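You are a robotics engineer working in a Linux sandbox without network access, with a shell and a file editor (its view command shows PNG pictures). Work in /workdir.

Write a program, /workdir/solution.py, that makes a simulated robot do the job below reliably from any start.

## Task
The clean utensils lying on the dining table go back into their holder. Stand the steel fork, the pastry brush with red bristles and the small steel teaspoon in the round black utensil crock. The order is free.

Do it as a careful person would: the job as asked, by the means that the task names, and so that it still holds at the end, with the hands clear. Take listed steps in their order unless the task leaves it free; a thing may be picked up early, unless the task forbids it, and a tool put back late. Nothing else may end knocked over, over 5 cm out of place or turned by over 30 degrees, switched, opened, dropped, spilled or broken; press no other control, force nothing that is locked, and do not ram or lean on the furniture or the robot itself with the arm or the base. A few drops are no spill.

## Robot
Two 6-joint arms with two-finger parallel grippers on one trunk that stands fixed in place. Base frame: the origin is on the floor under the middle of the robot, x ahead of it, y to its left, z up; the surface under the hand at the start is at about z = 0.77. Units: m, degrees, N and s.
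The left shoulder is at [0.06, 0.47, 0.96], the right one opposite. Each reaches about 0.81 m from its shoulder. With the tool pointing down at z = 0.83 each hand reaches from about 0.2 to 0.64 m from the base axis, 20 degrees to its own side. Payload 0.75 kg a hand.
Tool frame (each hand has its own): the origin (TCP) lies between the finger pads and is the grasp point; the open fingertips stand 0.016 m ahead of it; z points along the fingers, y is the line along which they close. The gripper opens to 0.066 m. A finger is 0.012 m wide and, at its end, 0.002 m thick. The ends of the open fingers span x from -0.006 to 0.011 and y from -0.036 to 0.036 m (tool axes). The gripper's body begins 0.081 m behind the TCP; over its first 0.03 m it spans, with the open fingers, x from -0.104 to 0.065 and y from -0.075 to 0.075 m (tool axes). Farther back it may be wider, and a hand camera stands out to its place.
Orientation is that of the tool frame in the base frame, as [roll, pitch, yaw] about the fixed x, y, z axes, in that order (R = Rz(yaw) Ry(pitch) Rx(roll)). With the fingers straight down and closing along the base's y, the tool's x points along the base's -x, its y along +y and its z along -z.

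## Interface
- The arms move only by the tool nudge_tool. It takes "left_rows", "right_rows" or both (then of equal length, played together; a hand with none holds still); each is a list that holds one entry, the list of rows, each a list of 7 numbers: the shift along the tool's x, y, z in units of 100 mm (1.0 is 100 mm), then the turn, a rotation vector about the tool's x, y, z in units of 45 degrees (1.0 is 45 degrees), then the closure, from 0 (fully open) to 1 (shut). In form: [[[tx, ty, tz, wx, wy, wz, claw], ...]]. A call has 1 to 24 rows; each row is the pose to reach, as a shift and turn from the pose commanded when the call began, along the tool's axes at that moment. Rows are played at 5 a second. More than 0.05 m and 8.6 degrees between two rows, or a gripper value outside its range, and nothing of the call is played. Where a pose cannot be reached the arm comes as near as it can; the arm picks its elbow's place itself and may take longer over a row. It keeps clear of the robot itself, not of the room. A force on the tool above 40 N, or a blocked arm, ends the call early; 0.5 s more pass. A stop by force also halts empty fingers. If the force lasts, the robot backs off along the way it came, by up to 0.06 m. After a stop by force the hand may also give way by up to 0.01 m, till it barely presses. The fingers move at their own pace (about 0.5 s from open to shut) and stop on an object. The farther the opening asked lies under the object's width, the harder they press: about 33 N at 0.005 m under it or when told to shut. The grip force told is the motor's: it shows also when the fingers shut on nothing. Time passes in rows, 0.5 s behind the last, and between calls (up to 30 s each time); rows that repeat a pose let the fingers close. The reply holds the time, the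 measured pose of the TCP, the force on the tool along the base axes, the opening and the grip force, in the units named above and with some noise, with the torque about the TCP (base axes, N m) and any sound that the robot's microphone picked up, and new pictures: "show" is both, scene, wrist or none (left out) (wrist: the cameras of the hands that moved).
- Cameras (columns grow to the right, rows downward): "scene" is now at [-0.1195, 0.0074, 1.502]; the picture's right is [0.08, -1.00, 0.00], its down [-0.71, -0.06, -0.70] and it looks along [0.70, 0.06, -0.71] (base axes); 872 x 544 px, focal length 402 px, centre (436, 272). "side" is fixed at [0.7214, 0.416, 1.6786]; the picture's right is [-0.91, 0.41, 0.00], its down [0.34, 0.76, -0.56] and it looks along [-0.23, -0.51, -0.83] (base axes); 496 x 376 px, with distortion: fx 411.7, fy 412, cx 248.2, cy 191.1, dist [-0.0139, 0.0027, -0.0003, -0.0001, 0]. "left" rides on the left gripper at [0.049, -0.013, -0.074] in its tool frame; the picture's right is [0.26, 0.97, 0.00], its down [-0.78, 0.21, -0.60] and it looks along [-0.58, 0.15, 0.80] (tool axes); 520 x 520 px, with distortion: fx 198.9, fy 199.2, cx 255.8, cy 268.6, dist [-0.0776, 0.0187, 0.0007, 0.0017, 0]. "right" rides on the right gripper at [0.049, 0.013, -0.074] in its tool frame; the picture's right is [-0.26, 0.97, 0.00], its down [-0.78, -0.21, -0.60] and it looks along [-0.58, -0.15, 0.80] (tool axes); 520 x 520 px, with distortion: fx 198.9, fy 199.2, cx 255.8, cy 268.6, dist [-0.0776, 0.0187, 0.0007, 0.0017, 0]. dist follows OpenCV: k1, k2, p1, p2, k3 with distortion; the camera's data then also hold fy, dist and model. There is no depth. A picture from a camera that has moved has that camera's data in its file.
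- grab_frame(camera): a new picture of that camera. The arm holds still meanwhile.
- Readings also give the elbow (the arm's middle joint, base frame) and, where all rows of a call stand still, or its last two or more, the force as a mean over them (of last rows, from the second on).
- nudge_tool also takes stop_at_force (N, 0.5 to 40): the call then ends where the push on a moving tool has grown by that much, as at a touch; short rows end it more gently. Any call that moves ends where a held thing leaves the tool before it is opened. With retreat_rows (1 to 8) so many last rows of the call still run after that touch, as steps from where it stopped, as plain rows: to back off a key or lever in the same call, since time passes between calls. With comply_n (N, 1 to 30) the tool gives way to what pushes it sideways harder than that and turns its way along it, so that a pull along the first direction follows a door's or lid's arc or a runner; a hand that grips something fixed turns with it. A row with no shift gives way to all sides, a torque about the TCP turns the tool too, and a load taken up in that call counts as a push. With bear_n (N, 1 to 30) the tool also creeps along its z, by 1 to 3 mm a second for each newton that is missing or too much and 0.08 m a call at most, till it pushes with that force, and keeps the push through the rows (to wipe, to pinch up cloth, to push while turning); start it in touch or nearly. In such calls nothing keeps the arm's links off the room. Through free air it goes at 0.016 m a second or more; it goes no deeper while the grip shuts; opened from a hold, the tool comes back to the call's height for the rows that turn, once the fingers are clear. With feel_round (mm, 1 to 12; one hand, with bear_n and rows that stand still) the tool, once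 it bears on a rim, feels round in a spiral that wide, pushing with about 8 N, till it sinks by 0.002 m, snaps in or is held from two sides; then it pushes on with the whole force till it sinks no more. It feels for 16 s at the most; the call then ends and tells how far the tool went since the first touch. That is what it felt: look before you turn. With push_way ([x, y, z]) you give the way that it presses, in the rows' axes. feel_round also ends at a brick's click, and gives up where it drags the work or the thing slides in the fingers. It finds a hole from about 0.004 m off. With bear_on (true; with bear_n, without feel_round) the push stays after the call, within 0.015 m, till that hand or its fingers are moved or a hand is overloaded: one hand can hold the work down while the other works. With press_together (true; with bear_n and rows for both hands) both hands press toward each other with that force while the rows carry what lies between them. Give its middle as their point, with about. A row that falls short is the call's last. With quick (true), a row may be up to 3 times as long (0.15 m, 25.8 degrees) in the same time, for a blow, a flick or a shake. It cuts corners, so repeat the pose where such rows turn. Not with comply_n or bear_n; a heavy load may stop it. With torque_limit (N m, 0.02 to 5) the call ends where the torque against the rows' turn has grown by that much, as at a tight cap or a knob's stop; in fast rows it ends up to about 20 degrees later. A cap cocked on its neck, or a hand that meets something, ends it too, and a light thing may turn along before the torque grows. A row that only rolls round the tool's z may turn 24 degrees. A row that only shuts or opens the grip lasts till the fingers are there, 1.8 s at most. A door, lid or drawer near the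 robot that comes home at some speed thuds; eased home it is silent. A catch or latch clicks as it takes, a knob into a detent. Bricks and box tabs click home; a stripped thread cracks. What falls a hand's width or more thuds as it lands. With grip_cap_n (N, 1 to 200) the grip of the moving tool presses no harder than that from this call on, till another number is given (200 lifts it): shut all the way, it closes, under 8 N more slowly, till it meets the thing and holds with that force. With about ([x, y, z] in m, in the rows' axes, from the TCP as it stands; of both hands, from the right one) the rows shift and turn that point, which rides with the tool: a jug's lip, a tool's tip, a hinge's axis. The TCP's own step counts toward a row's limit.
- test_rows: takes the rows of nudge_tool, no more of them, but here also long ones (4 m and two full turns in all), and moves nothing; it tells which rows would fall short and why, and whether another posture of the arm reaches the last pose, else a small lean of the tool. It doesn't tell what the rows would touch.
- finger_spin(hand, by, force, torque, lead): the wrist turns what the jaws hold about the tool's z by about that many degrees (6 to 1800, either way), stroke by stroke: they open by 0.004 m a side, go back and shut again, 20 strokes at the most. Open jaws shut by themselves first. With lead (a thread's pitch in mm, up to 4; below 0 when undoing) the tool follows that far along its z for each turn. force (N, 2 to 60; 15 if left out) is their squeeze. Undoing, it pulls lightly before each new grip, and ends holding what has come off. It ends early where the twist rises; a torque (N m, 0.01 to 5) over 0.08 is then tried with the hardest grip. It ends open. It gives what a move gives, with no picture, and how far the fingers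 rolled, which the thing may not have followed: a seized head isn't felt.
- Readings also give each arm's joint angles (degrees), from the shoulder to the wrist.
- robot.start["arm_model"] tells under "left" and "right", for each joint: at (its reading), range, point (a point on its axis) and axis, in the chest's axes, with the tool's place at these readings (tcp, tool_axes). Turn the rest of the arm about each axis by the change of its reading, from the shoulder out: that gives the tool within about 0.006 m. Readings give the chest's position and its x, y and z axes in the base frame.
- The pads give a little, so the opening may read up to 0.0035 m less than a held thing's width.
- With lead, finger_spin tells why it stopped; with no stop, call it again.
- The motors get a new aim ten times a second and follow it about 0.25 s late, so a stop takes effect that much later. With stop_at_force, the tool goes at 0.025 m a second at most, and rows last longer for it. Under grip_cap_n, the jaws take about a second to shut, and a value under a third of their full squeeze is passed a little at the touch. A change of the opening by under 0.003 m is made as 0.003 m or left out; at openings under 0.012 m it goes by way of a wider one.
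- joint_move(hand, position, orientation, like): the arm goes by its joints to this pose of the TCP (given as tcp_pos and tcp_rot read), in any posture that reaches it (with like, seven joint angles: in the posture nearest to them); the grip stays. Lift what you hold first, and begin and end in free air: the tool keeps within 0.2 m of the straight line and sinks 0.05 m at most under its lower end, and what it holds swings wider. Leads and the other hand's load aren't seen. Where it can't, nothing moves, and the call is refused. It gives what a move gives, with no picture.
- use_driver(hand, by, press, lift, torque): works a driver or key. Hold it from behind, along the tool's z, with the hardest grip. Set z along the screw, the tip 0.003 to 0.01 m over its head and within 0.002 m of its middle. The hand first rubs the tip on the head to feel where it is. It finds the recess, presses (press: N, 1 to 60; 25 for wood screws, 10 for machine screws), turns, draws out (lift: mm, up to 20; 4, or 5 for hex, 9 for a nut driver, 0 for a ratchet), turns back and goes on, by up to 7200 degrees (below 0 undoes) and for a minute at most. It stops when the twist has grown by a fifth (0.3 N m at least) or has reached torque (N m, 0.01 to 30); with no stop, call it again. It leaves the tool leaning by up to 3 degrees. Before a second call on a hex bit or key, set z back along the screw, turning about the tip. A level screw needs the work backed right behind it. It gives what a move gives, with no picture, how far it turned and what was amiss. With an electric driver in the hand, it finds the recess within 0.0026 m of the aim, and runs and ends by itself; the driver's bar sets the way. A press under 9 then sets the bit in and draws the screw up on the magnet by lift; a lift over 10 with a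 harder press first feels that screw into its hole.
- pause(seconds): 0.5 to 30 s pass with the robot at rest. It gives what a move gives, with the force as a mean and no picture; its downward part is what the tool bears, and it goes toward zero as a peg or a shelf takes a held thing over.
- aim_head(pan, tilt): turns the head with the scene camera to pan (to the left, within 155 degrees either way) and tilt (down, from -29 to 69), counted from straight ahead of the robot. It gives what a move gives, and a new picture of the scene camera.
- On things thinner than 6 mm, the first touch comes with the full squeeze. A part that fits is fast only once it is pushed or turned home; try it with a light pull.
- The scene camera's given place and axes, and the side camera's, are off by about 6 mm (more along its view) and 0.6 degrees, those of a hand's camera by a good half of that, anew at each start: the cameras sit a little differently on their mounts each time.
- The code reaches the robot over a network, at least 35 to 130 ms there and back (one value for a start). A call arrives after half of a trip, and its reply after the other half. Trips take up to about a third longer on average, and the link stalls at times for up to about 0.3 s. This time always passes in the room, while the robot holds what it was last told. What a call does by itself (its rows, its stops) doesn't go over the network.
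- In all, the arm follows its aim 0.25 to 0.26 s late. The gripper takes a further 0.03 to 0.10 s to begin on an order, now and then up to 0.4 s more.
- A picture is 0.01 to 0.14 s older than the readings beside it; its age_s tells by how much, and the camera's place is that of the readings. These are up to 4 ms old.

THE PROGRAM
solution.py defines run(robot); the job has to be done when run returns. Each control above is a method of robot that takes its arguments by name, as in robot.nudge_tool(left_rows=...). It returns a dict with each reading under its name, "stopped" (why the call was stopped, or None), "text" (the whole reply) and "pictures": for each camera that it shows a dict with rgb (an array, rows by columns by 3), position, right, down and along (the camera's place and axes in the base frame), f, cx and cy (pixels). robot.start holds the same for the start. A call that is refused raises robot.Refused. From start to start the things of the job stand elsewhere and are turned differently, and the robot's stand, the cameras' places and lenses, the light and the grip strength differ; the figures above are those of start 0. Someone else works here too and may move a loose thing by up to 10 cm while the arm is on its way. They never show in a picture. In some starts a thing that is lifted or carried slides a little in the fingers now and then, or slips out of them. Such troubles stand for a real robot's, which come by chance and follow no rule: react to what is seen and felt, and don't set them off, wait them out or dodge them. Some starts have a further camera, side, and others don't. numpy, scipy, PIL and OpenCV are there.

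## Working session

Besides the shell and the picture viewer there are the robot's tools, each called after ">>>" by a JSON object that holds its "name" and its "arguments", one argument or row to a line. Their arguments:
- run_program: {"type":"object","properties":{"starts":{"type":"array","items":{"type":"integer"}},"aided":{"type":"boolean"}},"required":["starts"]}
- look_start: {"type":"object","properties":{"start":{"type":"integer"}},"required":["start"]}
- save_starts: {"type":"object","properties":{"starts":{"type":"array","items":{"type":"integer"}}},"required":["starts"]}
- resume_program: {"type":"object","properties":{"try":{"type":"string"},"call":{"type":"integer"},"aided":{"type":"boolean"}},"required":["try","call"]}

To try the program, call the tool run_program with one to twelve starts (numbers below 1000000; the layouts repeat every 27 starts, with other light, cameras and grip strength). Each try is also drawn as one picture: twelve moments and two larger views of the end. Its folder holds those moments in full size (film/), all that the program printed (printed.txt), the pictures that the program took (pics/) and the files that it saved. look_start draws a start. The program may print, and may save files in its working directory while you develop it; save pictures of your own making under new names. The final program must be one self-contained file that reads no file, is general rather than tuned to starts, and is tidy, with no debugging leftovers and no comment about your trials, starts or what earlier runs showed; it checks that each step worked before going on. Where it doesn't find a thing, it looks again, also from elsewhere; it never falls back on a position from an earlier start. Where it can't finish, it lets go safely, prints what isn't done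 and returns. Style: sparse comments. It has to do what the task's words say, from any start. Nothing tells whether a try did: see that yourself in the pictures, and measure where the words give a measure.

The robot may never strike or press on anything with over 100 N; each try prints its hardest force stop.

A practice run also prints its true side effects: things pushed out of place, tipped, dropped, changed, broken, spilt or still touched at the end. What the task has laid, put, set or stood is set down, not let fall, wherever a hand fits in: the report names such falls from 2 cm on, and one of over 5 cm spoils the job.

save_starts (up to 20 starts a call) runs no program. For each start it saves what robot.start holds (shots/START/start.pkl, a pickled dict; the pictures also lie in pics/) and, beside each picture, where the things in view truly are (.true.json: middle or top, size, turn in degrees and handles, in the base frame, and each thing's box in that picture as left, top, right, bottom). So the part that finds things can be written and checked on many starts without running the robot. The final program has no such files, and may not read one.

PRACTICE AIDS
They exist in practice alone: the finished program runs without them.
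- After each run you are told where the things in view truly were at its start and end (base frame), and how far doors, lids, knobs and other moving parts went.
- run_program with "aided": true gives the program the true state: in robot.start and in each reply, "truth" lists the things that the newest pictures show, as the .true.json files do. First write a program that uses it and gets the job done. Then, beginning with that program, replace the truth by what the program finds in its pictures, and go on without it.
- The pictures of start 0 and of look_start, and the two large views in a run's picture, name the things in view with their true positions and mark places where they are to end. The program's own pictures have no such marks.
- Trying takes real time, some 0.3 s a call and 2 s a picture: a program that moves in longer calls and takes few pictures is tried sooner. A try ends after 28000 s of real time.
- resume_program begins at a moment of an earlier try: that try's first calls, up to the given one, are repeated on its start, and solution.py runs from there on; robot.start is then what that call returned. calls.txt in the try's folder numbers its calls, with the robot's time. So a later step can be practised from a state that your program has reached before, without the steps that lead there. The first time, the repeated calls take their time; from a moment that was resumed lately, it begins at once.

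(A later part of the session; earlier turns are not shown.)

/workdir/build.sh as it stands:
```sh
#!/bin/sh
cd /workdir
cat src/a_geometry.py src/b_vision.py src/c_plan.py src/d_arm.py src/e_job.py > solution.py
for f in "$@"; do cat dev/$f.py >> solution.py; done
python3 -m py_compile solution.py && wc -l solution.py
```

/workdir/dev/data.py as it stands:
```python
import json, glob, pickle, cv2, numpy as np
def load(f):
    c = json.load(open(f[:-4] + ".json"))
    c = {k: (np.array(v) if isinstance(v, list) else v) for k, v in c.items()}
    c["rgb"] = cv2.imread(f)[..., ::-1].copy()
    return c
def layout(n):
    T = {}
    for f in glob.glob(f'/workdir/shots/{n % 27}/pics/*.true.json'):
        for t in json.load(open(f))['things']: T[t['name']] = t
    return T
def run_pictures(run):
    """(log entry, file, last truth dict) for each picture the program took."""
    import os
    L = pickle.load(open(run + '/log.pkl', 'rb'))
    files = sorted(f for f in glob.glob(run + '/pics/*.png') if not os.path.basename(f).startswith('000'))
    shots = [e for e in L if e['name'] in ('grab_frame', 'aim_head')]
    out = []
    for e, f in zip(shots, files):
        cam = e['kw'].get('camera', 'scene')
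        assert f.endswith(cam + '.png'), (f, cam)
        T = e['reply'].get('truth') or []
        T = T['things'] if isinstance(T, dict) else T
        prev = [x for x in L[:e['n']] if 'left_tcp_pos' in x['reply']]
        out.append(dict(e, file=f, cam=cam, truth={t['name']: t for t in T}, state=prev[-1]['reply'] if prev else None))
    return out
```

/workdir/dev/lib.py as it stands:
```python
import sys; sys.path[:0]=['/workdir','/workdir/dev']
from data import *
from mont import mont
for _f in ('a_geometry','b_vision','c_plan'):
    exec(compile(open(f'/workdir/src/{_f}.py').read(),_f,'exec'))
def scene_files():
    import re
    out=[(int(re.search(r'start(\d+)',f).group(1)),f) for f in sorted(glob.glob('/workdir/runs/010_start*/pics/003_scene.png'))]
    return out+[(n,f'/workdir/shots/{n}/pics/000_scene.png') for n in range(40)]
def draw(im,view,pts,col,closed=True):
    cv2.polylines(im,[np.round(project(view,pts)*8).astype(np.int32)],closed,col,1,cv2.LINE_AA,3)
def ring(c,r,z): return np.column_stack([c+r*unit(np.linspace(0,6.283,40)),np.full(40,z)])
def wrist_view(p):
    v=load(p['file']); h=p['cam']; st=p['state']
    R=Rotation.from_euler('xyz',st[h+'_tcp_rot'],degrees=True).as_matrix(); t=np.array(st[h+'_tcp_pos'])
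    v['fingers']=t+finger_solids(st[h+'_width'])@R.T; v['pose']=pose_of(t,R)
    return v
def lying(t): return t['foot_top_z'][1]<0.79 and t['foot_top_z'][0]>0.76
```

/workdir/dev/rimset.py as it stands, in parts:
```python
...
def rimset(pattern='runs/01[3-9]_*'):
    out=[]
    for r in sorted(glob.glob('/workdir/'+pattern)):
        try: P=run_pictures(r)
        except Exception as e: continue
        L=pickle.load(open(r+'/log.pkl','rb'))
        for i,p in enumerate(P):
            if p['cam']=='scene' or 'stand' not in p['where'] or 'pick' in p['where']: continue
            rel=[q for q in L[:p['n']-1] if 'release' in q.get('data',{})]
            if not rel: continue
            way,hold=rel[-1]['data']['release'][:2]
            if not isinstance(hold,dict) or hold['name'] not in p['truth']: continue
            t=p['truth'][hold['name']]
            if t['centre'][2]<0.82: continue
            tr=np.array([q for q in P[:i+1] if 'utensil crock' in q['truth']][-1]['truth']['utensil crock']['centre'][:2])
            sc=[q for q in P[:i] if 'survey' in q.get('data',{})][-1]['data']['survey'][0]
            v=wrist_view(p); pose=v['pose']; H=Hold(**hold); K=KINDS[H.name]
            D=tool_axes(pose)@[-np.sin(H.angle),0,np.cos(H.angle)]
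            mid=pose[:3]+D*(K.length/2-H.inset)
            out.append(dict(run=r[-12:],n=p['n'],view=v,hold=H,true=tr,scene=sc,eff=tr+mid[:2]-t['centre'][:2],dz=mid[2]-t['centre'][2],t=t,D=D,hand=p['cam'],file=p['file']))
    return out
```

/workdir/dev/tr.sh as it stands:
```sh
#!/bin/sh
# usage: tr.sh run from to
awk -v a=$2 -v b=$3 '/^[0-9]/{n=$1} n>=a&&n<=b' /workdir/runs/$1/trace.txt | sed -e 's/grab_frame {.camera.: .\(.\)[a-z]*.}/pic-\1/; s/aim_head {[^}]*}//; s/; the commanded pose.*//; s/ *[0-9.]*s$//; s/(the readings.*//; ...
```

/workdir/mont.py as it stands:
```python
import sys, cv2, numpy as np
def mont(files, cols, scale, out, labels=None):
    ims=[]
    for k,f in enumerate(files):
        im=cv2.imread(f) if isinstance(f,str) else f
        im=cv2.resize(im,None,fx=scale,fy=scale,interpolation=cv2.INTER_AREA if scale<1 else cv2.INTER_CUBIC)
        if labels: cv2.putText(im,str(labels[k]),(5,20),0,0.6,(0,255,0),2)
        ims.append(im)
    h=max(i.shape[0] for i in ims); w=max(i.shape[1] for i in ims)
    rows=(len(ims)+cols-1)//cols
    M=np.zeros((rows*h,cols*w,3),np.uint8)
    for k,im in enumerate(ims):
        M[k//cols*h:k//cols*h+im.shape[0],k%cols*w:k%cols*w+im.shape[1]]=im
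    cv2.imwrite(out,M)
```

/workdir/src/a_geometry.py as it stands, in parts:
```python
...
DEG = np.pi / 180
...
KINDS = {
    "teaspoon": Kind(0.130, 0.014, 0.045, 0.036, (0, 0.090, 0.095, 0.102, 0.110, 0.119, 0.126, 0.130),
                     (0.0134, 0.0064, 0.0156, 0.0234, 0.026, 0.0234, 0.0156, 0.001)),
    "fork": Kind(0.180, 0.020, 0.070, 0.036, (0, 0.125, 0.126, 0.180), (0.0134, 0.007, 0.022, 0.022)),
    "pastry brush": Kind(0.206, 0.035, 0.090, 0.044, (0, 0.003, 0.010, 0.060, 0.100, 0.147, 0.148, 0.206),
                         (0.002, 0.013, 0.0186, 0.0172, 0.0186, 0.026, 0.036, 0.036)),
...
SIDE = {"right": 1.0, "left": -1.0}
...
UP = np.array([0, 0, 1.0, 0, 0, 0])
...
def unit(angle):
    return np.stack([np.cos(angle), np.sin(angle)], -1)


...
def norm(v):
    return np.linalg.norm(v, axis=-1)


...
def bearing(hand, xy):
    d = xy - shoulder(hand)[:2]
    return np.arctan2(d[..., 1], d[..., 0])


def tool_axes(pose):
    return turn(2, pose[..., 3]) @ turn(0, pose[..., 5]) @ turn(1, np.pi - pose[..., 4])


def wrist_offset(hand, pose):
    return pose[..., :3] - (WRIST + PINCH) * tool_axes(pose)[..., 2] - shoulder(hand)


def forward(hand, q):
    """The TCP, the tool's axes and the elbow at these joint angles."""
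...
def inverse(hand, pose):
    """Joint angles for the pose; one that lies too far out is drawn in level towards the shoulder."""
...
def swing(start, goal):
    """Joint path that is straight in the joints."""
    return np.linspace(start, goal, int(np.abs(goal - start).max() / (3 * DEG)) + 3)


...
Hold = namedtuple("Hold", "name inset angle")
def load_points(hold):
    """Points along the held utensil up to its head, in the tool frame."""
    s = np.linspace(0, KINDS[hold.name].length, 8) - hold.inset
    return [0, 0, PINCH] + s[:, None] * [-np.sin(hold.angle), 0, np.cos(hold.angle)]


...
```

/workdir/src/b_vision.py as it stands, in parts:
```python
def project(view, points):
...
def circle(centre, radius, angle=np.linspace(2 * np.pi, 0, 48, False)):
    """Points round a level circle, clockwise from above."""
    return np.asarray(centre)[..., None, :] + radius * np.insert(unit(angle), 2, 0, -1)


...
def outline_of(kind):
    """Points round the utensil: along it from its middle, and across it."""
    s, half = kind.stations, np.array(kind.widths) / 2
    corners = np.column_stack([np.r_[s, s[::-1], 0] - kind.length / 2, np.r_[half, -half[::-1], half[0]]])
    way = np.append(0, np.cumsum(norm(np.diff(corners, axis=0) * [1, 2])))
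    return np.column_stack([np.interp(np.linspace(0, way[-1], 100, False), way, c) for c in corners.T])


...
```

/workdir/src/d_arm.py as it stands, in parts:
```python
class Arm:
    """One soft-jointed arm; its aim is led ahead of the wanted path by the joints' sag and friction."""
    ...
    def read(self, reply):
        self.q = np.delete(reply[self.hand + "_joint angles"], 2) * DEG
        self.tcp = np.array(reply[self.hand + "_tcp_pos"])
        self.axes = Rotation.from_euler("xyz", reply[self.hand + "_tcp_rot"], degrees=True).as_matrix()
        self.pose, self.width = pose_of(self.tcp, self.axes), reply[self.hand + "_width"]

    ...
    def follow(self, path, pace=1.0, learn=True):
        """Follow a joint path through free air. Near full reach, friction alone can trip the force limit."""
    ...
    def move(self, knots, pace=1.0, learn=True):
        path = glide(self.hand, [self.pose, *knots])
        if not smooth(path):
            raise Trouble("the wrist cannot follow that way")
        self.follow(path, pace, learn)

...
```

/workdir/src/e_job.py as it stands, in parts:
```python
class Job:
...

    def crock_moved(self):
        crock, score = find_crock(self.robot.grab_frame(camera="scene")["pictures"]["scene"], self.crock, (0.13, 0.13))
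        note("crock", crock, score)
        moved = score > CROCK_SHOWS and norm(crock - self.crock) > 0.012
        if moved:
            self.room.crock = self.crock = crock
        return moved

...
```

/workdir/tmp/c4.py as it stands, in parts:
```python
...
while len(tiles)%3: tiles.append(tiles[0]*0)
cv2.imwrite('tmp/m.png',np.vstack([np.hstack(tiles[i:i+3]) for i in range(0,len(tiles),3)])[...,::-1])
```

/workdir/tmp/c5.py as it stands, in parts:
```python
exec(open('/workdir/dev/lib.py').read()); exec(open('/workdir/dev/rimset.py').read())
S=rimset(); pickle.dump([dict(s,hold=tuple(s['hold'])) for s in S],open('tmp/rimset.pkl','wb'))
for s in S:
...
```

```bash
cd /workdir; dev/tr.sh 016_start206 0 62 | sed 's/advance>//; s/; fo.*//; s/; pa.*//' | cut -c1-170; dev/tr.sh 016_start206 145 270 | grep "survey te\|# plan" | sed 's/; fo.*//; s/; pa.*//'
```

```text
1 clear_hands>rest_at r t2 r0 [0.2719 -0.4488 1.1168] h0 t-1.2 l-0.1 F12 w0.0660 g0
2 clear_hands>rest_at l t4 r0 [0.2746 0.4490 1.1170] h0 t-0.6 l0.2 F14 w0.0660 g0
3 survey te [0.708, 0.308, 0.772] y71 z[0.77, 0.775]
# survey [ 0.665 -0.143] {te(0.697 0.296 y68 s0.52) fo(0.471 0.001 y68 s0.56) pa(0.476 0.137 y173 s0.56)} 0.6809
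# plan 14.9072 l c6.7 [0.6922 0.2788 0.7754 h38 t40] te in45.0 b50 right None
4 relay>pick>sight>travel l t14 r22 [0.6917 0.2782 0.8642] h38 t39.8 l0.2 F35 w0.0660 g0 miss [-0.5 -0.5 -1.1] 
5 relay>pick>sight>look pic-l te [0.708, 0.308, 0.772] y71 z[0.77, 0.775]
# sight (0.711 0.314 y74 s0.45)
# refit l c10.0 [0.7036 0.2818 0.7754 h34 t40] te in29.2 b50
6 relay>pick>move l t18 r8 [0.7033 0.2817 0.8066] h34 t39.9 l-0.2 F10 w0.0360 g0 miss [-0.3 -0.1 1.2] 
7 relay>pick>look_closely>look pic-l te [0.766, 0.374, 0.772] y71 z[0.77, 0.775]
# closely (0.715 0.309 y78 s0.09)
8 clear_hands>grip l t19 r3 [0.7033 0.2819 0.8063] h34 t39.9 l-0.2 F8 w0.0360 g0
9 clear_hands>move l t21 r8 [0.7029 0.2825 0.8537] h34 t39.8 l0.0 F10 w0.0360 g0 miss [-0.4 0.6 -2.5] 
10 clear_hands>travel l t26 r22 [0.2687 0.4503 1.1175] h0 t0.2 l-0.0 F10 w0.0360 g0 miss [-1.3 0.3 -2.5] 
11 clear_hands>rest_at l t27 r0 [0.2686 0.4505 1.1174] h0 t-0.2 l0.0 F10 w0.0360 g0
12 survey te [0.767, 0.374, 0.772] y71 z[0.77, 0.775]
# survey [ 0.665 -0.1425] {te(0.753 0.361 y68 s0.51) fo(0.470 0.000 y68 s0.56) pa(0.476 0.137 y173 s0.56)} 0.6819
# plan -1.1269 left [0.7528 0.3408 0.7753 h-30 t38] [-0.0182 -0.0049] [-0.0833 0.0341]
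13 rake>sight>travel l t36 r22 [0.7511 0.3402 0.8639] h-30 t37.7 l0.1 F33 w0.0660 g0 miss [-1.7 -0.5 -1.3] 
14 rake>sight>look pic-l te [0.767, 0.374, 0.772] y71 z[0.77, 0.775]
# sight (0.752 0.363 y71 s0.45)
15 rake>move l t39 r8 [0.7528 0.3432 0.8001] h-30 t37.8 l-0.0 F6 w0.0360 g0 miss [-0.5 0.5 -0.1] 
16 rake>look_closely>look pic-l te [0.767, 0.374, 0.772] y71 z[0.77, 0.775]
# closely (0.751 0.377 y72 s0.45)
17 rake>grip l t41 r3 [0.7528 0.3431 0.7984] h-30 t37.9 l-0.2 F7 w0.0000 g25
18 rake>settle>move l t42 r6 [0.7524 0.3564 0.7930] h-30 t38.2 l-0.2 F30 w0.0000 g25 miss [ 0.1 -0.4 -0.3] 
19 rake>touch_down>move l t45 r10 [0.7505 0.3586 0.7768] h-30 t37.8 l0.0 F8 w0.0000 g25 miss [-1.7 1.8 -1.4] 
20 rake>touch_down l t46 r3 [0.7506 0.3592 0.7725] h-30 t37.7 l0.1 F8 w0.0000 g25
21 rake>touch_down l t47 r3 [0.7508 0.3591 0.7698] h-30 t37.8 l-0.0 F10 w0.0000 g25
22 rake>touch_down l t48 r3 [0.7514 0.3590 0.7696] h-30 t38.0 l0.1 F9 w0.0000 g25
23 rake>touch_down l t50 r2 [0.7514 0.3587 0.7695] h-30 t38.1 l0.1 F7 w0.0000 g25
24 rake>move l t53 r15 [0.7226 0.3691 0.7703] h-30 t38.5 l0.2 F29 w0.0000 g26
25 rake>move l t57 r15 [0.6698 0.3914 0.7727] h-29 t38.8 l0.3 F22 w0.0000 g25 miss [ 1.7 -1.5 6.2] 
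26 rake>move l t59 r8 [0.6685 0.3918 0.8525] h-30 t38.5 l0.3 F9 w0.0000 g26 miss [-1.3 0.5 -0.1] 
27 clear_hands>travel l t63 r19 [0.2694 0.4504 1.1202] h-0 t0.2 l-0.1 F11 w0.0000 g25 miss [-0.6 0.4 0.2] 
28 clear_hands>rest_at l t64 r0 [0.2694 0.4504 1.1206] h-0 t0.2 l-0.2 F6 w0.0000 g25
29 survey te [0.767, 0.374, 0.772] y71 z[0.77, 0.775]
# survey [ 0.665 -0.1425] {te(0.752 0.361 y68 s0.50) fo(0.471 0.000 y68 s0.56) pa(0.476 0.137 y173 s0.56)} 0.6802
# plan -0.9334 left [0.7591 0.3600 0.7753 h15 t38] [-0. -0.0042] [-0.0878 -0.0199]
30 rake>sight>travel l t75 r23 [0.7577 0.3607 0.8650] h15 t37.6 l0.3 F36 w0.0660 g0 miss [-1.4 0.7 -0.3] 
31 rake>sight>look pic-l te [0.767, 0.374, 0.772] y71 z[0.77, 0.775]
# sight (0.763 0.375 y73 s0.46)
32 rake>move l t78 r8 [0.7681 0.3738 0.7981] h15 t37.7 l0.1 F11 w0.0360 g0 miss [-1.9 -1.2 -2.1] 
33 rake>look_closely>look pic-l te [0.767, 0.374, 0.772] y71 z[0.77, 0.775]
# closely (0.763 0.379 y72 s0.44)
34 rake>grip l t80 r3 [0.7682 0.3742 0.7963] h15 t37.7 l0.2 F24 w0.0000 g24
35 rake>settle>move l t81 r2 [0.7699 0.3772 0.7940] h15 t38.2 l-0.2 F5 w0.0000 g25 miss [-0.1 -1. 0.7] 
36 rake>touch_down>move l t82 r4 [0.7705 0.3771 0.7816] h15 t38.2 l-0.4 F20 w0.0000 g26 miss [ 0.5 -1.1 3.3] 
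37 rake>touch_down l t83 r3 [0.7705 0.3775 0.7781] h15 t38.2 l-0.4 F21 w0.0000 g25
38 rake>touch_down l t84 r3 [0.7713 0.3773 0.7760] h15 t38.6 l-0.6 F6 w0.0000 g25
39 rake>touch_down l t86 r3 [0.7720 0.3774 0.7753] h15 t38.8 l-0.7 F6 w0.0000 g26
40 rake>touch_down l t86 r2 [0.7720 0.3776 0.7751] h15 t38.9 l-0.7 F6 w0.0000 g25
41 rake>move l t90 r17 [0.7443 0.3716 0.7727] h15 t39.2 l-0.8 F34 w0.0000 g24
42 rake>move l t94 r17 [0.6862 0.3582 0.7745] h15 t39.1 l-1.0 F25 w0.0000 g25 miss [1.9 0.6 2.4] 
43 rake>move l t97 r8 [0.6867 0.3576 0.8547] h16 t39.2 l-1.2 F10 w0.0000 g25 miss [ 0.5 -0.7 0.1] 
44 clear_hands>travel l t101 r19 [0.2701 0.4495 1.1213] h0 t0.5 l-0.2 F10 w0.0000 g25 miss [ 0.1 -0.5 1.3] 
45 clear_hands>rest_at l t102 r0 [0.2703 0.4497 1.1211] h0 t0.4 l-0.2 F7 w0.0000 g25
46 survey te [0.761, 0.373, 0.772] y71 z[0.77, 0.775]
# survey [ 0.665 -0.1425] {te(0.748 0.361 y69 s0.50) fo(0.471 0.000 y68 s0.57) pa(0.476 0.137 y173 s0.56)} 0.6780
# plan -0.5219 left [0.7421 0.3232 0.7753 h-45 t38] [-0.0364 -0.0056] [-0.0837 0.033 ]
47 rake>sight>travel l t112 r23 [0.7416 0.3230 0.8653] h-45 t37.7 l0.0 F35 w0.0656 g0 miss [-0.6 -0.2 0.1] 
48 rake>sight>look pic-l te [0.761, 0.373, 0.772] y71 z[0.77, 0.775]
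# sight (0.747 0.367 y71 s0.43)
49 rake>move l t115 r8 [0.7425 0.3279 0.8008] h-45 t37.9 l-0.2 F6 w0.0355 g0 miss [-0.2 -0.5 0.5] 
50 rake>look_closely>look pic-l te [0.761, 0.373, 0.772] y71 z[0.77, 0.775]
# closely (0.748 0.376 y72 s0.47)
51 rake>grip l t116 r3 [0.7423 0.3277 0.7995] h-45 t38.0 l-0.2 F8 w0.0000 g25
52 rake>settle>move l t118 r3 [0.7442 0.3370 0.7957] h-45 t38.4 l-0.2 F21 w0.0000 g25 miss [ 0.2 -0. 2.5] 
53 rake>touch_down>move l t119 r4 [0.7452 0.3386 0.7816] h-45 t38.3 l0.2 F10 w0.0000 g25 miss [1.2 1.6 3.3] 
54 rake>touch_down l t120 r3 [0.7436 0.3385 0.7741] h-45 t37.9 l-0.2 F30 w0.0000 g25
55 rake>touch_down l t121 r3 [0.7443 0.3387 0.7706] h-45 t38.1 l-0.0 F17 w0.0000 g25
56 rake>touch_down l t122 r3 [0.7450 0.3386 0.7706] h-45 t38.3 l0.1 F18 w0.0000 g25
57 rake>touch_down l t124 r2 [0.7447 0.3385 0.7706] h-45 t38.3 l0.1 F7 w0.0000 g25
58 rake>move l t128 r17 [0.7178 0.3489 0.7714] h-44 t38.6 l0.3 F31 w0.0000 g25
59 rake>move l t131 r17 [0.6634 0.3700 0.7735] h-44 t38.9 l0.4 F23 w0.0000 g25 miss [ 2.5 -1.5 5.9] 
60 rake>move l t134 r8 [0.6617 0.3713 0.8490] h-44 t38.3 l0.4 F9 w0.0000 g25 miss [-1.8 1.3 -4.5] 
61 clear_hands>travel l t138 r19 [0.2692 0.4496 1.1172] h-0 t0.2 l-0.0 F10 w0.0000 g25 miss [-0.8 -0.4 -2.8] 
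62 clear_hands>rest_at l t139 r0 [0.2687 0.4498 1.1180] h0 t-0.1 l-0.1 F8 w0.0000 g25
148 survey te [0.761, 0.373, 0.772] y71 z[0.77, 0.775]
# plan 0.5770 left [0.7545 0.3611 0.7753 h15 t38] [-0. -0.0042] [-0.0874 -0.0214]
163 survey te [0.763, 0.373, 0.772] y72 z[0.77, 0.775]
# plan 1.2980 left [0.7770 0.3913 0.7753 h-15 t38] [ 0.0364 -0.0114] [-0.0837 0.033 ]
180 survey te [0.76, 0.376, 0.772] y70 z[0.77, 0.775]
# plan 0.9128 left [0.7391 0.3241 0.7753 h-45 t38] [-0.0364 -0.0056] [-0.0833 0.0341]
197 survey te [0.76, 0.376, 0.772] y70 z[0.77, 0.775]
# plan 1.9693 left [0.7461 0.3442 0.7753 h15 t38] [-0.0182 -0.0049] [-0.0833 0.0341]
212 survey te [0.761, 0.375, 0.772] y71 z[0.77, 0.775]
# plan 2.0554 left [0.7553 0.3624 0.7753 h15 t38] [-0. -0.0042] [-0.0879 -0.0195]
229 survey te [0.766, 0.375, 0.772] y72 z[0.77, 0.775]
# plan 2.7251 left [0.7778 0.3920 0.7753 h-15 t38] [ 0.0364 -0.0114] [-0.0844 0.0312]
251 survey te [0.763, 0.364, 0.772] y72 z[0.77, 0.775]
# plan -0.0368 left [0.7395 0.2995 0.7753 h15 t38] [-0.0546 -0.0063] [-0.0844 0.0312]
267 survey te [0.764, 0.363, 0.772] y74 z[0.77, 0.775]
```

View /workdir/runs/016_start206/film.png

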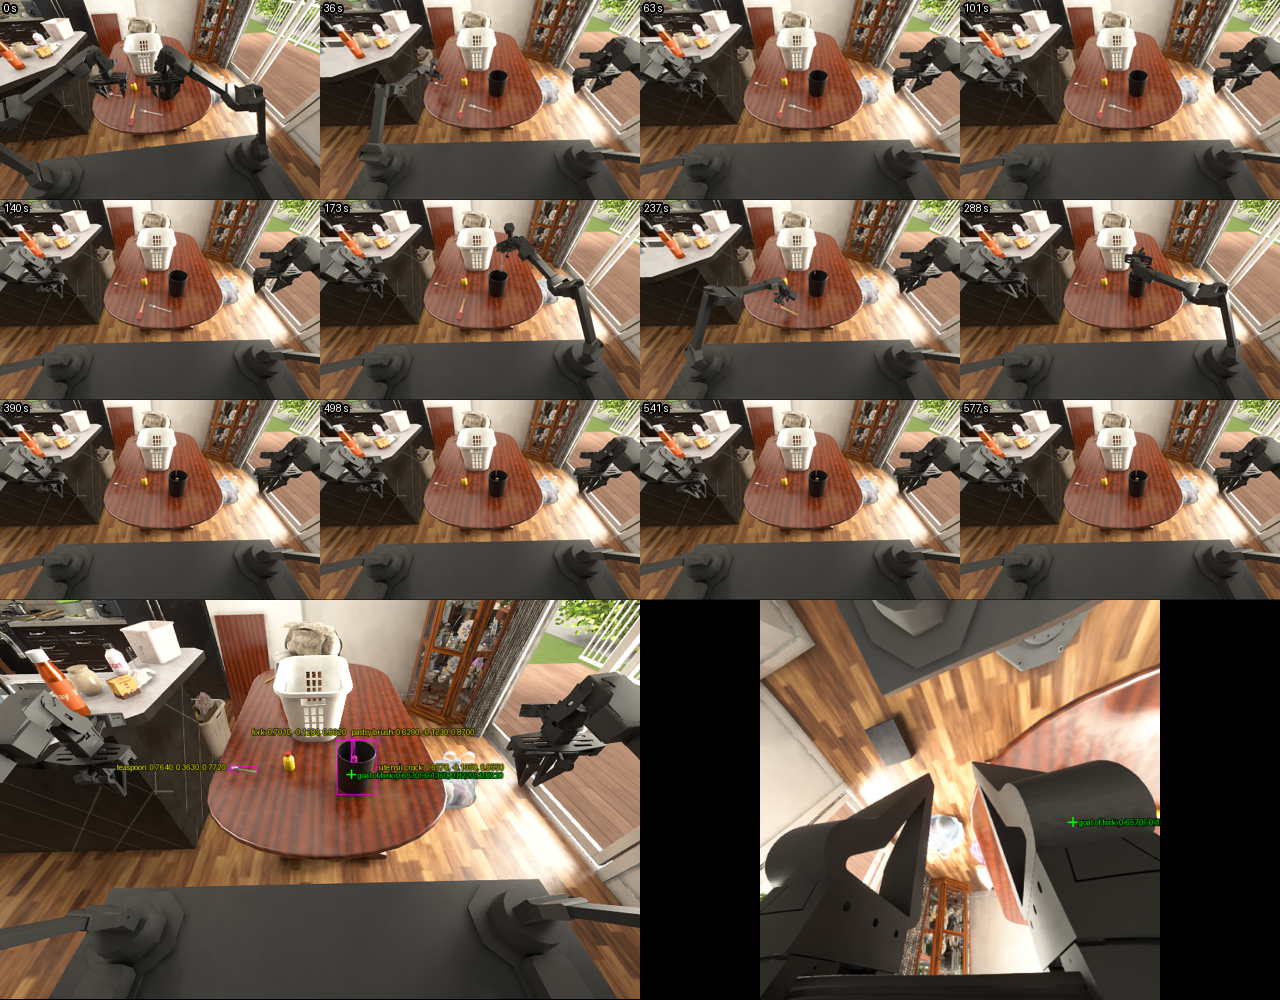

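```bash
cd /workdir; cat runs/016_start208/calls.txt | sed -n 70,82p | cut -c1-150; cat > dev/e7.py <<'E'


def run(robot):
    arm = Arm(robot, "right")
    p0 = arm.pose.copy()
    u = np.r_[unit(bearing("right", p0[:2])), 0, 0, 0, 0]
    for k, p in enumerate([p0 - 0.06 * UP - 0.007 * u, p0, p0 - 0.05 * u, p0 + 0.008 * u, p0 - 0.05 * u, p0 + 0.012 * u, p0 - 0.06 * UP + 0.008 * u, p0 - 0.06 * UP - 0.03 * u]):
        q = inverse("right", p); tcp, R, _ = forward("right", q)
        try:
            r = robot.joint_move(hand="right", position=tcp.tolist(), orientation=Rotation.from_matrix(R).as_euler("xyz", degrees=True).tolist(), like=np.insert(q / DEG, 2, 0).tolist())
        except robot.Refused as e:
            print(k, "refused", e); continue
        arm.read(r)
        print(k, r["clock"], "reach %.3f" % norm(wrist_offset("right", p)), "miss", np.round((arm.pose - p)[:3] * 1000), np.round((arm.q - q) / DEG, 1), r["right_wrist_force"], r["stopped"])
E
./build.sh e7
```

```text
70 144.8 s nudge_tool
71 149.6 s nudge_tool
72 154.4 s nudge_tool
73 159.2 s nudge_tool
74 163.9 s nudge_tool
75 168.7 s nudge_tool
76 173.5 s nudge_tool
77 174.3 s joint_move
78 175.3 s aim_head
79 182.3 s nudge_tool
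80 185.7 s nudge_tool
81 185.7 s grab_frame
82 188.2 s nudge_tool
1135 solution.py
```

>>> {"name": "resume_program", "arguments": {
  "try": "runs/016_start208",
  "call": 62
}}

```text
start 208: the program ran to its end; ended at 140 s after 8 calls; force stops 0; side effects: none; picture: runs/017_start208/film.png
truly, at the start (base frame, m): teaspoon middle [0.67, 0.317, 0.772], turned -2.0 degrees; utensil crock middle [0.57, -0.283, 0.855], turned 141.0 degrees; pastry brush middle [0.569, 0.127, 0.776], turned 168.0 degrees; fork middle [0.459, -0.025, 0.772], turned 121.0 degrees
truly, at the end (base frame, m): teaspoon middle [0.414, 0.196, 0.772], turned 59.0 degrees; utensil crock middle [0.57, -0.283, 0.855], turned 141.0 degrees; pastry brush middle [0.569, 0.127, 0.776], turned 168.0 degrees; fork middle [0.459, -0.025, 0.772], turned 121.0 degrees; mustard bottle middle [0.77, 0.103, 0.812], turned 180.0 degrees
0 131.6 reach 0.584 miss [-2. -1. -5.] [ 0.1  0.5 -0.3  0.2  0.4 -0.3] [2.2, 7.2, 5.1] None
1 132.5 reach 0.597 miss [ -2.  -4. -18.] [-0.   0.9  1.3 -0.  -0.6  0.1] [-13.8, -28.4, -0.8] None
2 133.9 reach 0.547 miss [ -2.  -6. -36.] [-0.1  3.3 -0.4  0.2  0.4 -0.3] [12.8, 26.9, -4.4] None
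3 135.3 reach 0.605 miss [ -5. -10. -11.] [-0.   0.2  1.4 -0.  -0.5  0.1] [-17.2, -33.2, -0.1] None
4 136.7 reach 0.547 miss [ -2.  -6. -36.] [-0.1  3.4 -0.4  0.2  0.4 -0.3] [13.4, 27.9, -5.3] None
5 138.0 reach 0.609 miss [ -7. -14. -12.] [ 0.   0.4  1.2 -0.1 -0.4  0.1] [-17.1, -34.8, 0.6] None
6 138.9 reach 0.599 miss [ -5.  -7. -11.] [ 0.1  0.4  0.9  0.2  0.3 -0.3] [-8.8, -16.9, 3.7] None
7 140.2 reach 0.562 miss [ -1.  -4. -24.] [-0.1  2.5 -0.7  0.2  0.   0.2] [14.4, 27.8, -3.1] None
```

```bash
cd /workdir; cat > tmp/h1.py <<'E'
exec(open('/workdir/dev/lib.py').read())
S=pickle.load(open('tmp/rimset.pkl','rb')); seen=set(); tiles=[]
for s in S:
    H=Hold(*s['hold']); key=(s['run'],H.name)
    if key in seen or not s['run'].startswith('016') or H.name[:2] not in sys.argv[1]: continue
    seen.add(key); v=s['view']; im=(255*(v['rgb']/255.)**0.6).astype(np.uint8).copy()
    K=KINDS[H.name]; o=outline_of(K); p=v['pose']; R=tool_axes(p)
    pts=p[:3]+(o[:,:1]+K.length/2-H.inset)*s['D']+o[:,1:]*R[:,1]
    for u in project(v,pts)[::2]: cv2.circle(im,tuple(np.round(u).astype(int)),1,(0,255,0),-1)
    im=im[0:480,130:390].copy(); cv2.putText(im,s['run'][-3:]+' %s b%.0f'%(H.name[:2],H.angle/DEG),(3,470),0,0.6,(0,255,255),2); tiles.append(im)
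while len(tiles)%7: tiles.append(tiles[0]*0)
cv2.imwrite('tmp/m.png',np.vstack([np.hstack(tiles[i:i+7]) for i in range(0,len(tiles),7)])[...,::-1])
E
python3 tmp/h1.py te,fo,pa
```

```text
(no output)
```

View /workdir/tmp/m.png

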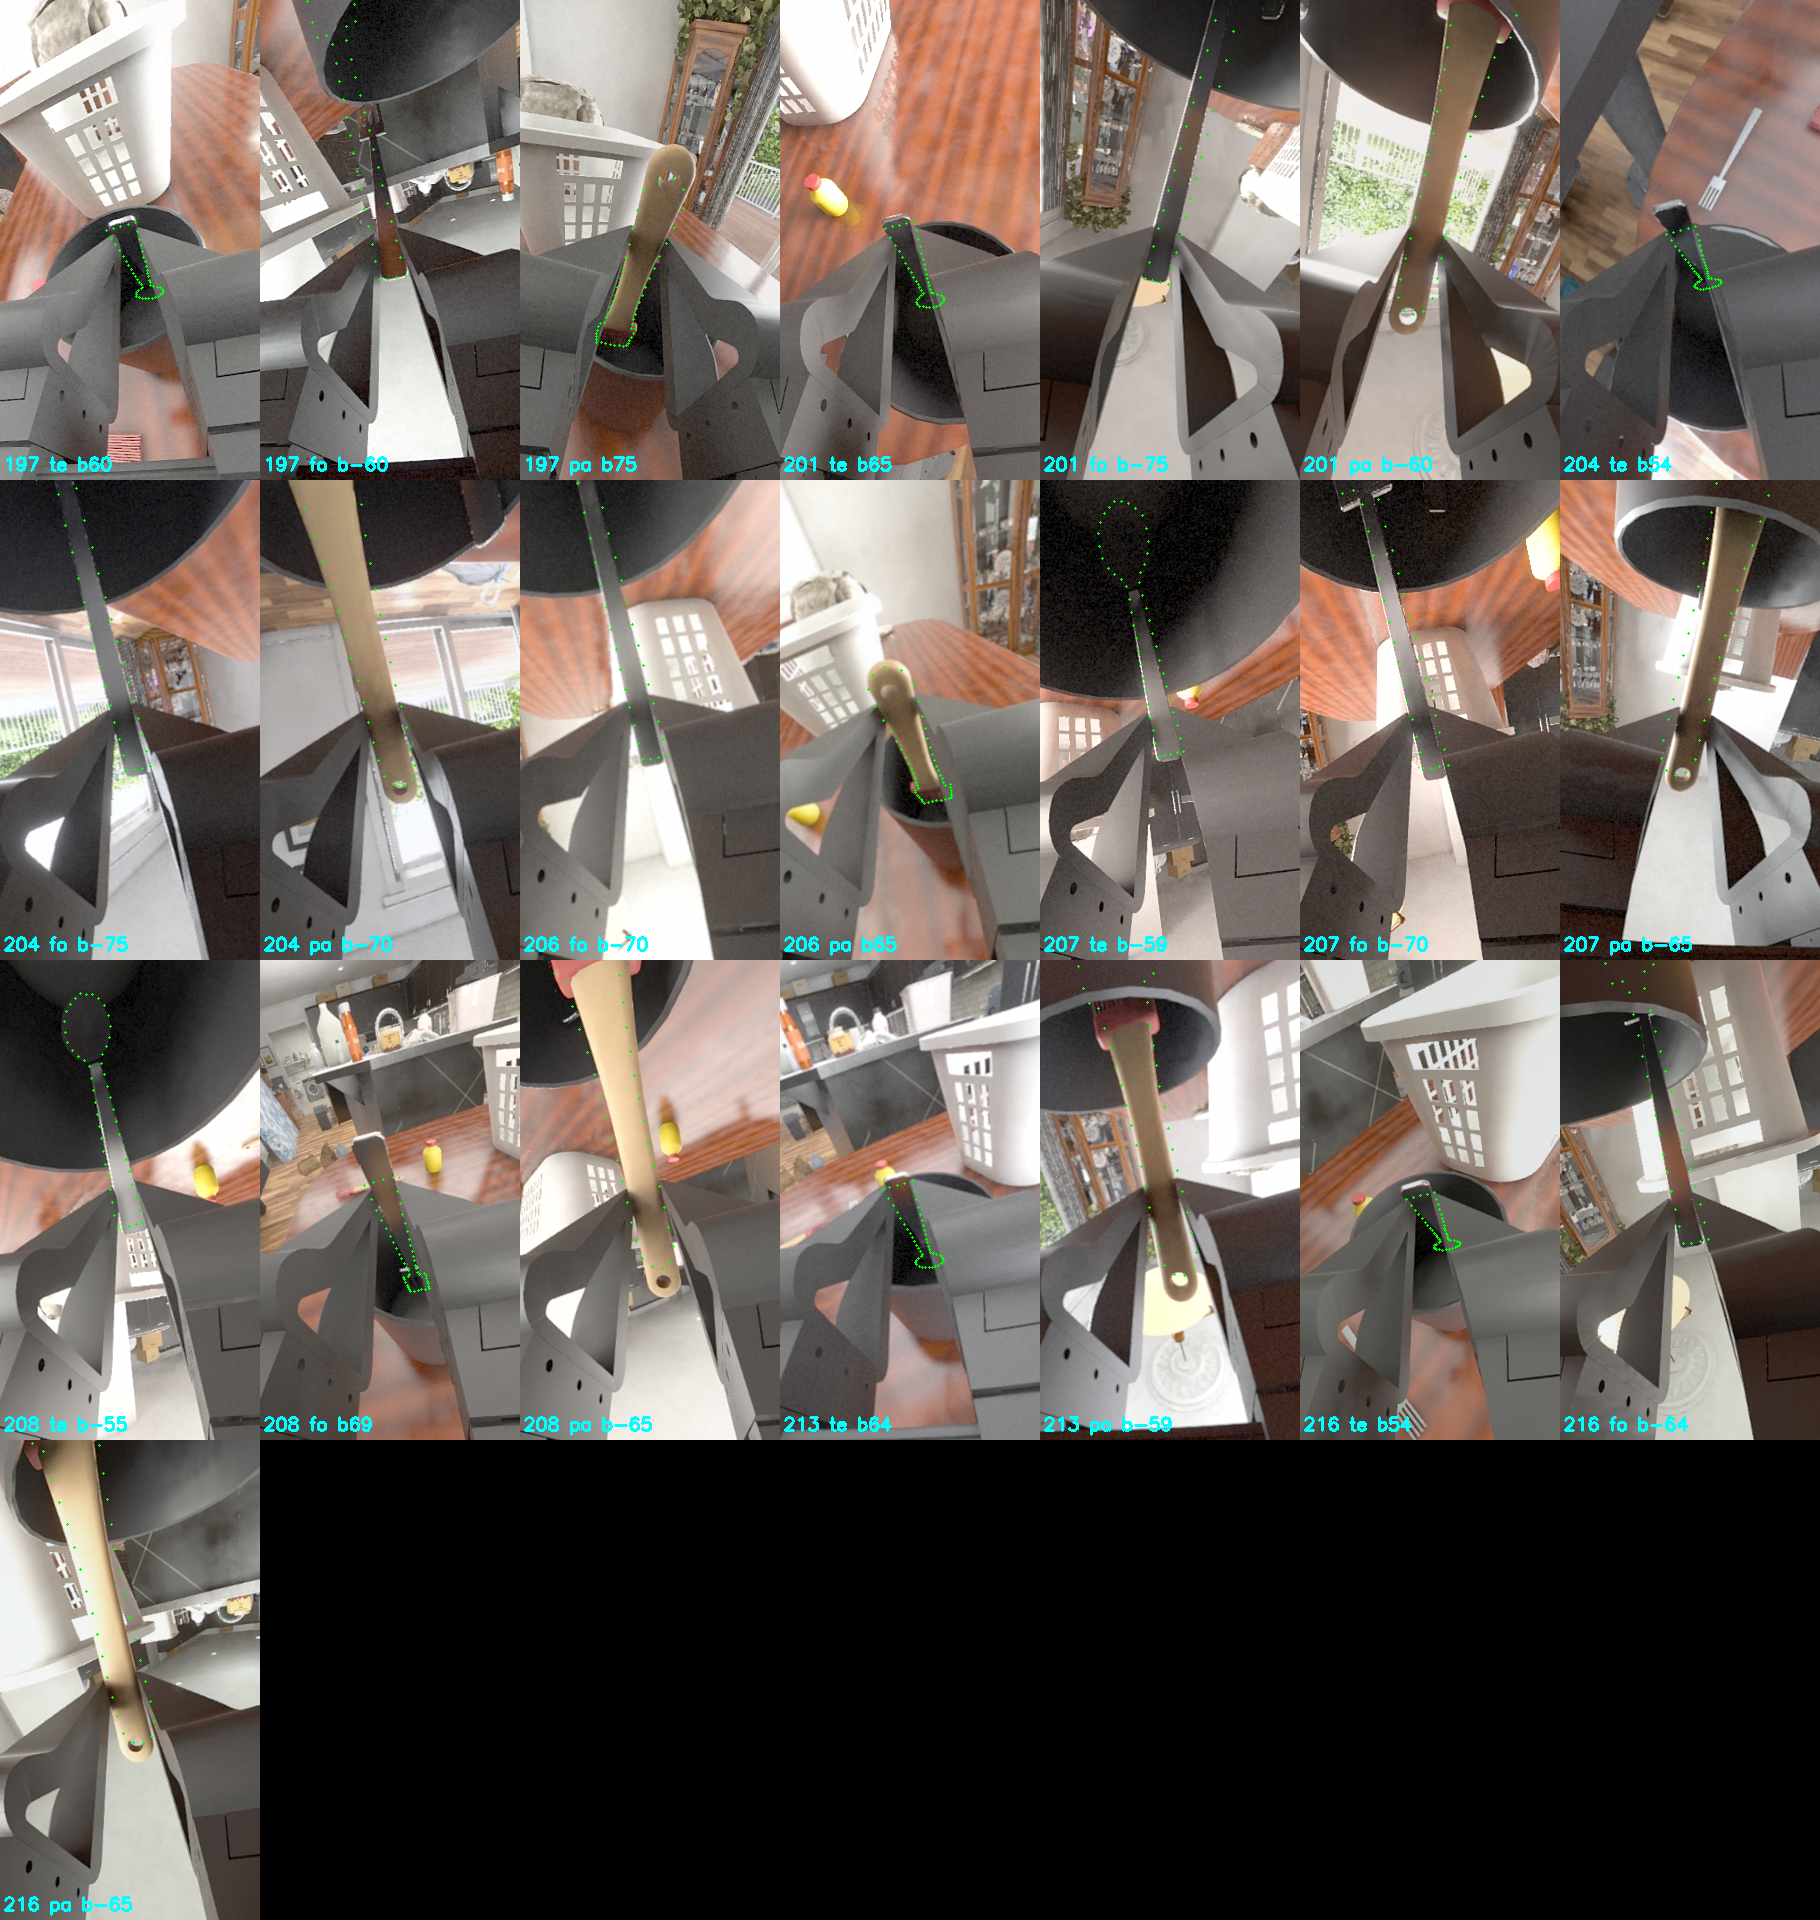

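```bash
cd /workdir; cat > tmp/h2.py <<'E'
exec(open('/workdir/dev/lib.py').read())
tiles=[]; S=[]
for r in sorted(glob.glob('runs/016_*')):
    P=run_pictures(r); L=pickle.load(open(r+'/log.pkl','rb')); done=set()
    for i,p in enumerate(P):
        if 'crock_moved' not in p['where']: continue
        rel=[q for q in L[:p['n']-1] if 'release' in q.get('data',{})][-1]
        bg=[q for q in P[:i] if 'survey' in q.get('data',{})][-1]
        if bg['n'] in done: continue
        done.add(bg['n']); H=Hold(**rel['data']['release'][1]); st=p['state']
        h=max(SIDE,key=lambda h:st[h+'_tcp_pos'][0])
        R=Rotation.from_euler('xyz',st[h+'_tcp_rot'],degrees=True).as_matrix(); t=np.array(st[h+'_tcp_pos'])
        v=load(p['file']); b=load(bg['file']); pts=t+load_points(H)@R.T; u=project(v,pts); c=np.round(u.mean(0)).astype(int)
        d=np.abs(v['rgb'].astype(float)-b['rgb']).mean(-1); d=np.clip(d*4,0,255).astype(np.uint8)
        pad=lambda a: np.pad(a,[(100,100),(100,100)]+[(0,0)]*(a.ndim-2))[c[1]+40:c[1]+160,c[0]+60:c[0]+140]
        im=cv2.resize(np.hstack([pad(v['rgb']),np.dstack([pad(d)]*3)]),None,fx=2,fy=2,interpolation=cv2.INTER_CUBIC)
        for q in (u[1],u[-1]): cv2.circle(im,tuple(np.round((q-c+[120,60])*2).astype(int)),2,(0,255,0),-1)
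        cv2.putText(im,r[-3:]+' %s b%.0f'%(H.name[:2],H.angle/DEG),(3,230),0,0.6,(0,255,255),2); tiles.append(im)
while len(tiles)%5: tiles.append(tiles[0]*0)
cv2.imwrite('tmp/m.png',np.vstack([np.hstack(tiles[i:i+5]) for i in range(0,len(tiles),5)])[...,::-1])
E
python3 tmp/h2.py
```

```text
(no output)
```

View /workdir/tmp/m.png

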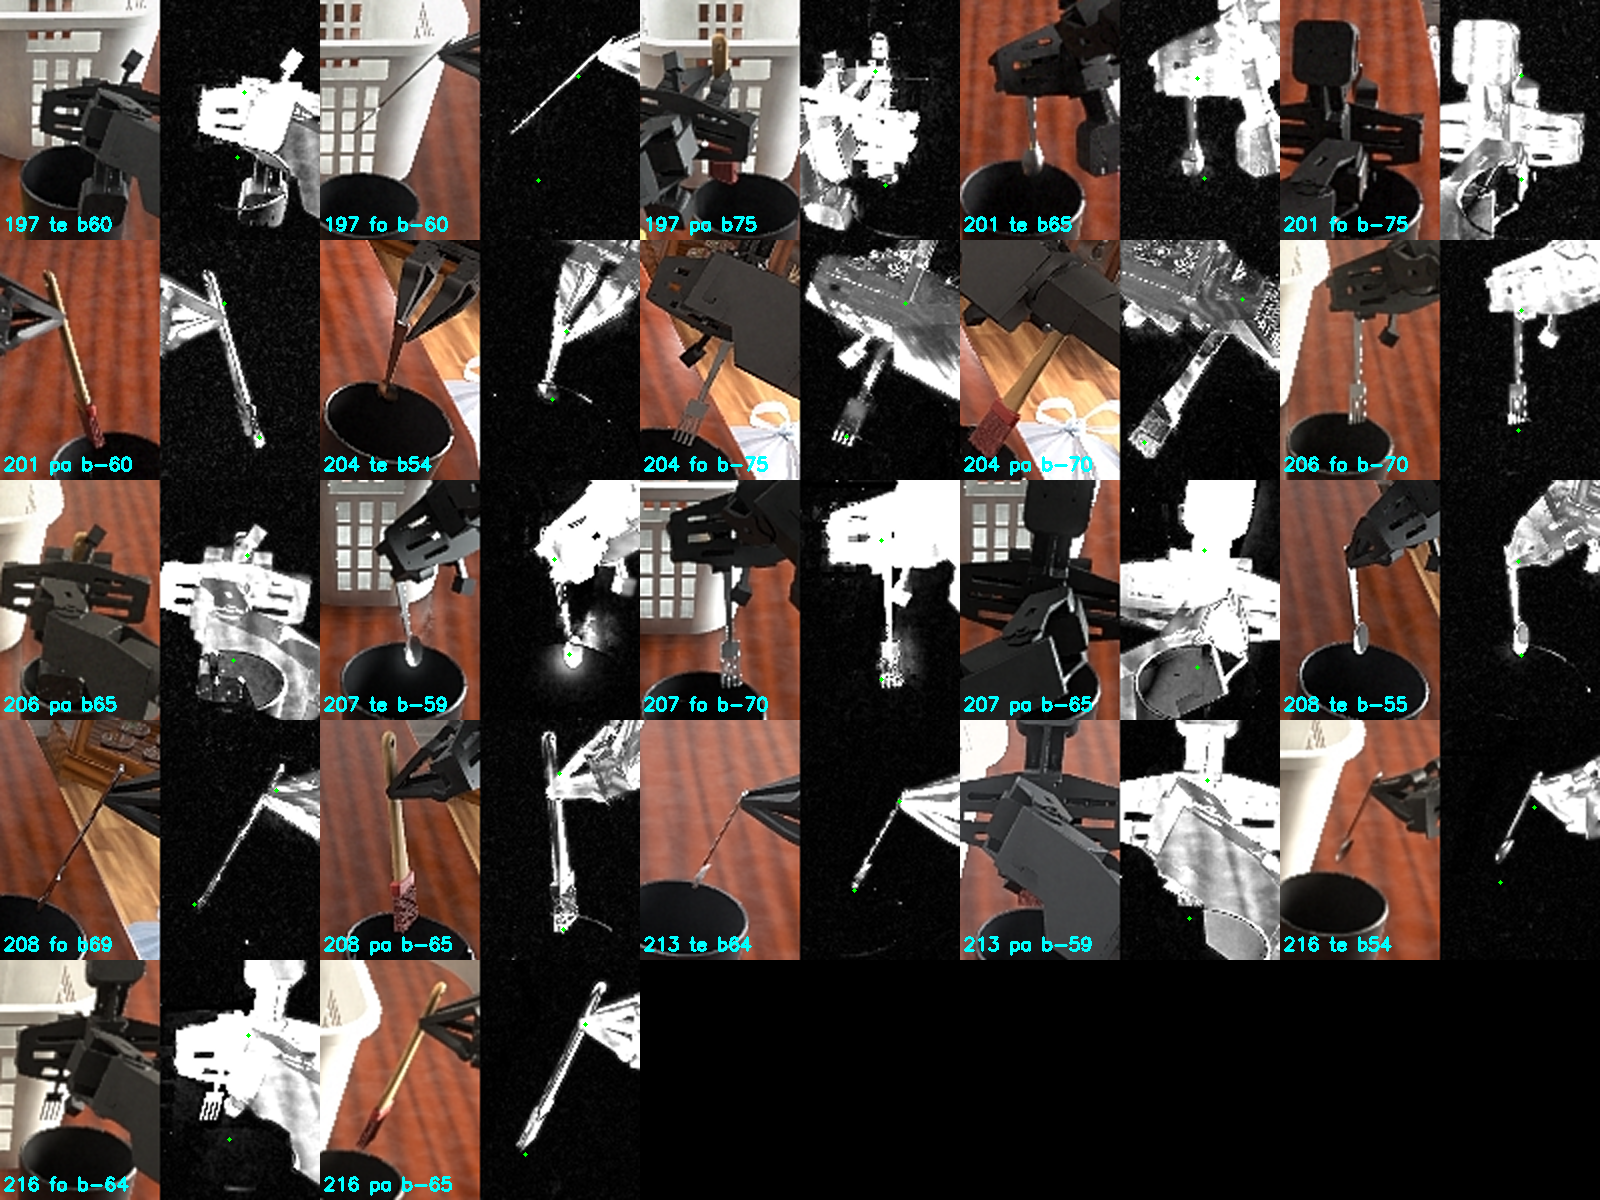

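```bash
cd /workdir; cat > dev/e8.py <<'E'


def run(robot):
    import pickle
    arm = Arm(robot, "right"); arm.opening = 0
    def show(tag):
        r = robot.grab_frame(camera="right"); T = r["truth"]; T = T["things"] if isinstance(T, dict) else T
        for t in T:
            if t["name"] == "fork":
                D = np.array(t["centre"]) - arm.pose[:3]; R = tool_axes(arm.pose)
                h = (t["foot_top_z"][1] - t["foot_top_z"][0]) / 0.18
                Dp = R @ [np.sin(60 * DEG), 0, 0.5]
                print(tag, "pose", np.round(arm.pose[:3], 3), np.round(arm.pose[3:] / DEG), "true tilt", t["tilt"], "yaw", t["yaw"], "slope %.1f model %.1f" % (np.degrees(np.arcsin(min(h, 1))), np.degrees(np.arcsin(-Dp[2]))), "mid in tool", np.round(R.T @ D * 1000), "w", arm.width)
    show("start")
    arm.move([arm.pose + 0.04 * UP], 0.4, False); show("lift")
    robot.pause(seconds=3); show("wait")
    path = swing(inverse("right", arm.pose + 0.02 * UP), inverse("right", np.array([0.6859, -0.1347, 1.1251, 60 * DEG, 74 * DEG, 0])))
    n = len(path)
    for a, b in zip(np.linspace(0, n, 6).astype(int), np.linspace(0, n, 6).astype(int)[1:]):
        arm.follow(np.vstack([arm.q, path[a:b]]), 0.7); show("leg")
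E
./build.sh e8
```

```text
1141 solution.py
```

>>> {"name": "resume_program", "arguments": {
  "try": "runs/016_start197",
  "call": 68,
  "aided": true
}}

```text
start 197: the program ran to its end; ended at 152 s after 15 calls; force stops 0; side effects: table fork is still touched; picture: runs/018_start197/film.png
truly, at the start (base frame, m): teaspoon middle [0.579, 0.228, 0.772], turned -16.0 degrees; utensil crock middle [0.69, -0.077, 0.855], turned -67.0 degrees; pastry brush middle [0.551, 0.075, 0.776], turned -96.0 degrees; fork middle [0.457, -0.088, 0.772], turned 97.0 degrees
truly, at the end (base frame, m): teaspoon middle [0.659, -0.076, 0.832], turned 0.0 degrees; utensil crock middle [0.69, -0.077, 0.855], turned -67.0 degrees; pastry brush middle [0.551, 0.075, 0.776], turned -96.0 degrees; fork middle [0.696, -0.137, 1.077], turned 77.0 degrees; mustard bottle middle [0.77, 0.088, 0.812], turned -180.0 degrees
start pose [ 0.456 -0.155  0.764] [-81. -30.   0.] true tilt 0 yaw 96.0 slope 1.6 model -0.3 mid in tool [61. 13. 25.] w 0.0112
lift pose [ 0.454 -0.155  0.803] [-81. -30.   0.] true tilt 15 yaw 94.0 slope 16.5 model 0.0 mid in tool [52. 16. 40.] w 0.0112
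wait pose [ 0.454 -0.155  0.803] [-81. -30.   0.] true tilt 15 yaw 94.0 slope 16.8 model 0.0 mid in tool [52. 16. 39.] w 0.0112
leg pose [ 0.51  -0.136  0.865] [-63. -30.  21.] true tilt 27 yaw 105.0 slope 19.8 model -0.1 mid in tool [43. 18. 40.] w 0.0112
leg pose [ 0.568 -0.123  0.918] [-36. -15.  42.] true tilt 52 yaw 113.0 slope 28.9 model 11.2 mid in tool [34. 17. 41.] w 0.0112
leg pose [ 0.623 -0.119  0.983] [13. 28. 49.] true tilt 86 yaw 107.0 slope 45.3 model 33.7 mid in tool [20.  9. 45.] w 0.0112
leg pose [ 0.659 -0.12   1.051] [46. 58. 31.] true tilt 94 yaw 127.0 slope 62.0 model 58.6 mid in tool [39.  2. 24.] w 0.0112
leg pose [ 0.687 -0.136  1.126] [60. 74. -0.] true tilt 105 yaw 77.0 slope 79.5 model 75.8 mid in tool [47. -8. 17.] w 0.0112
```

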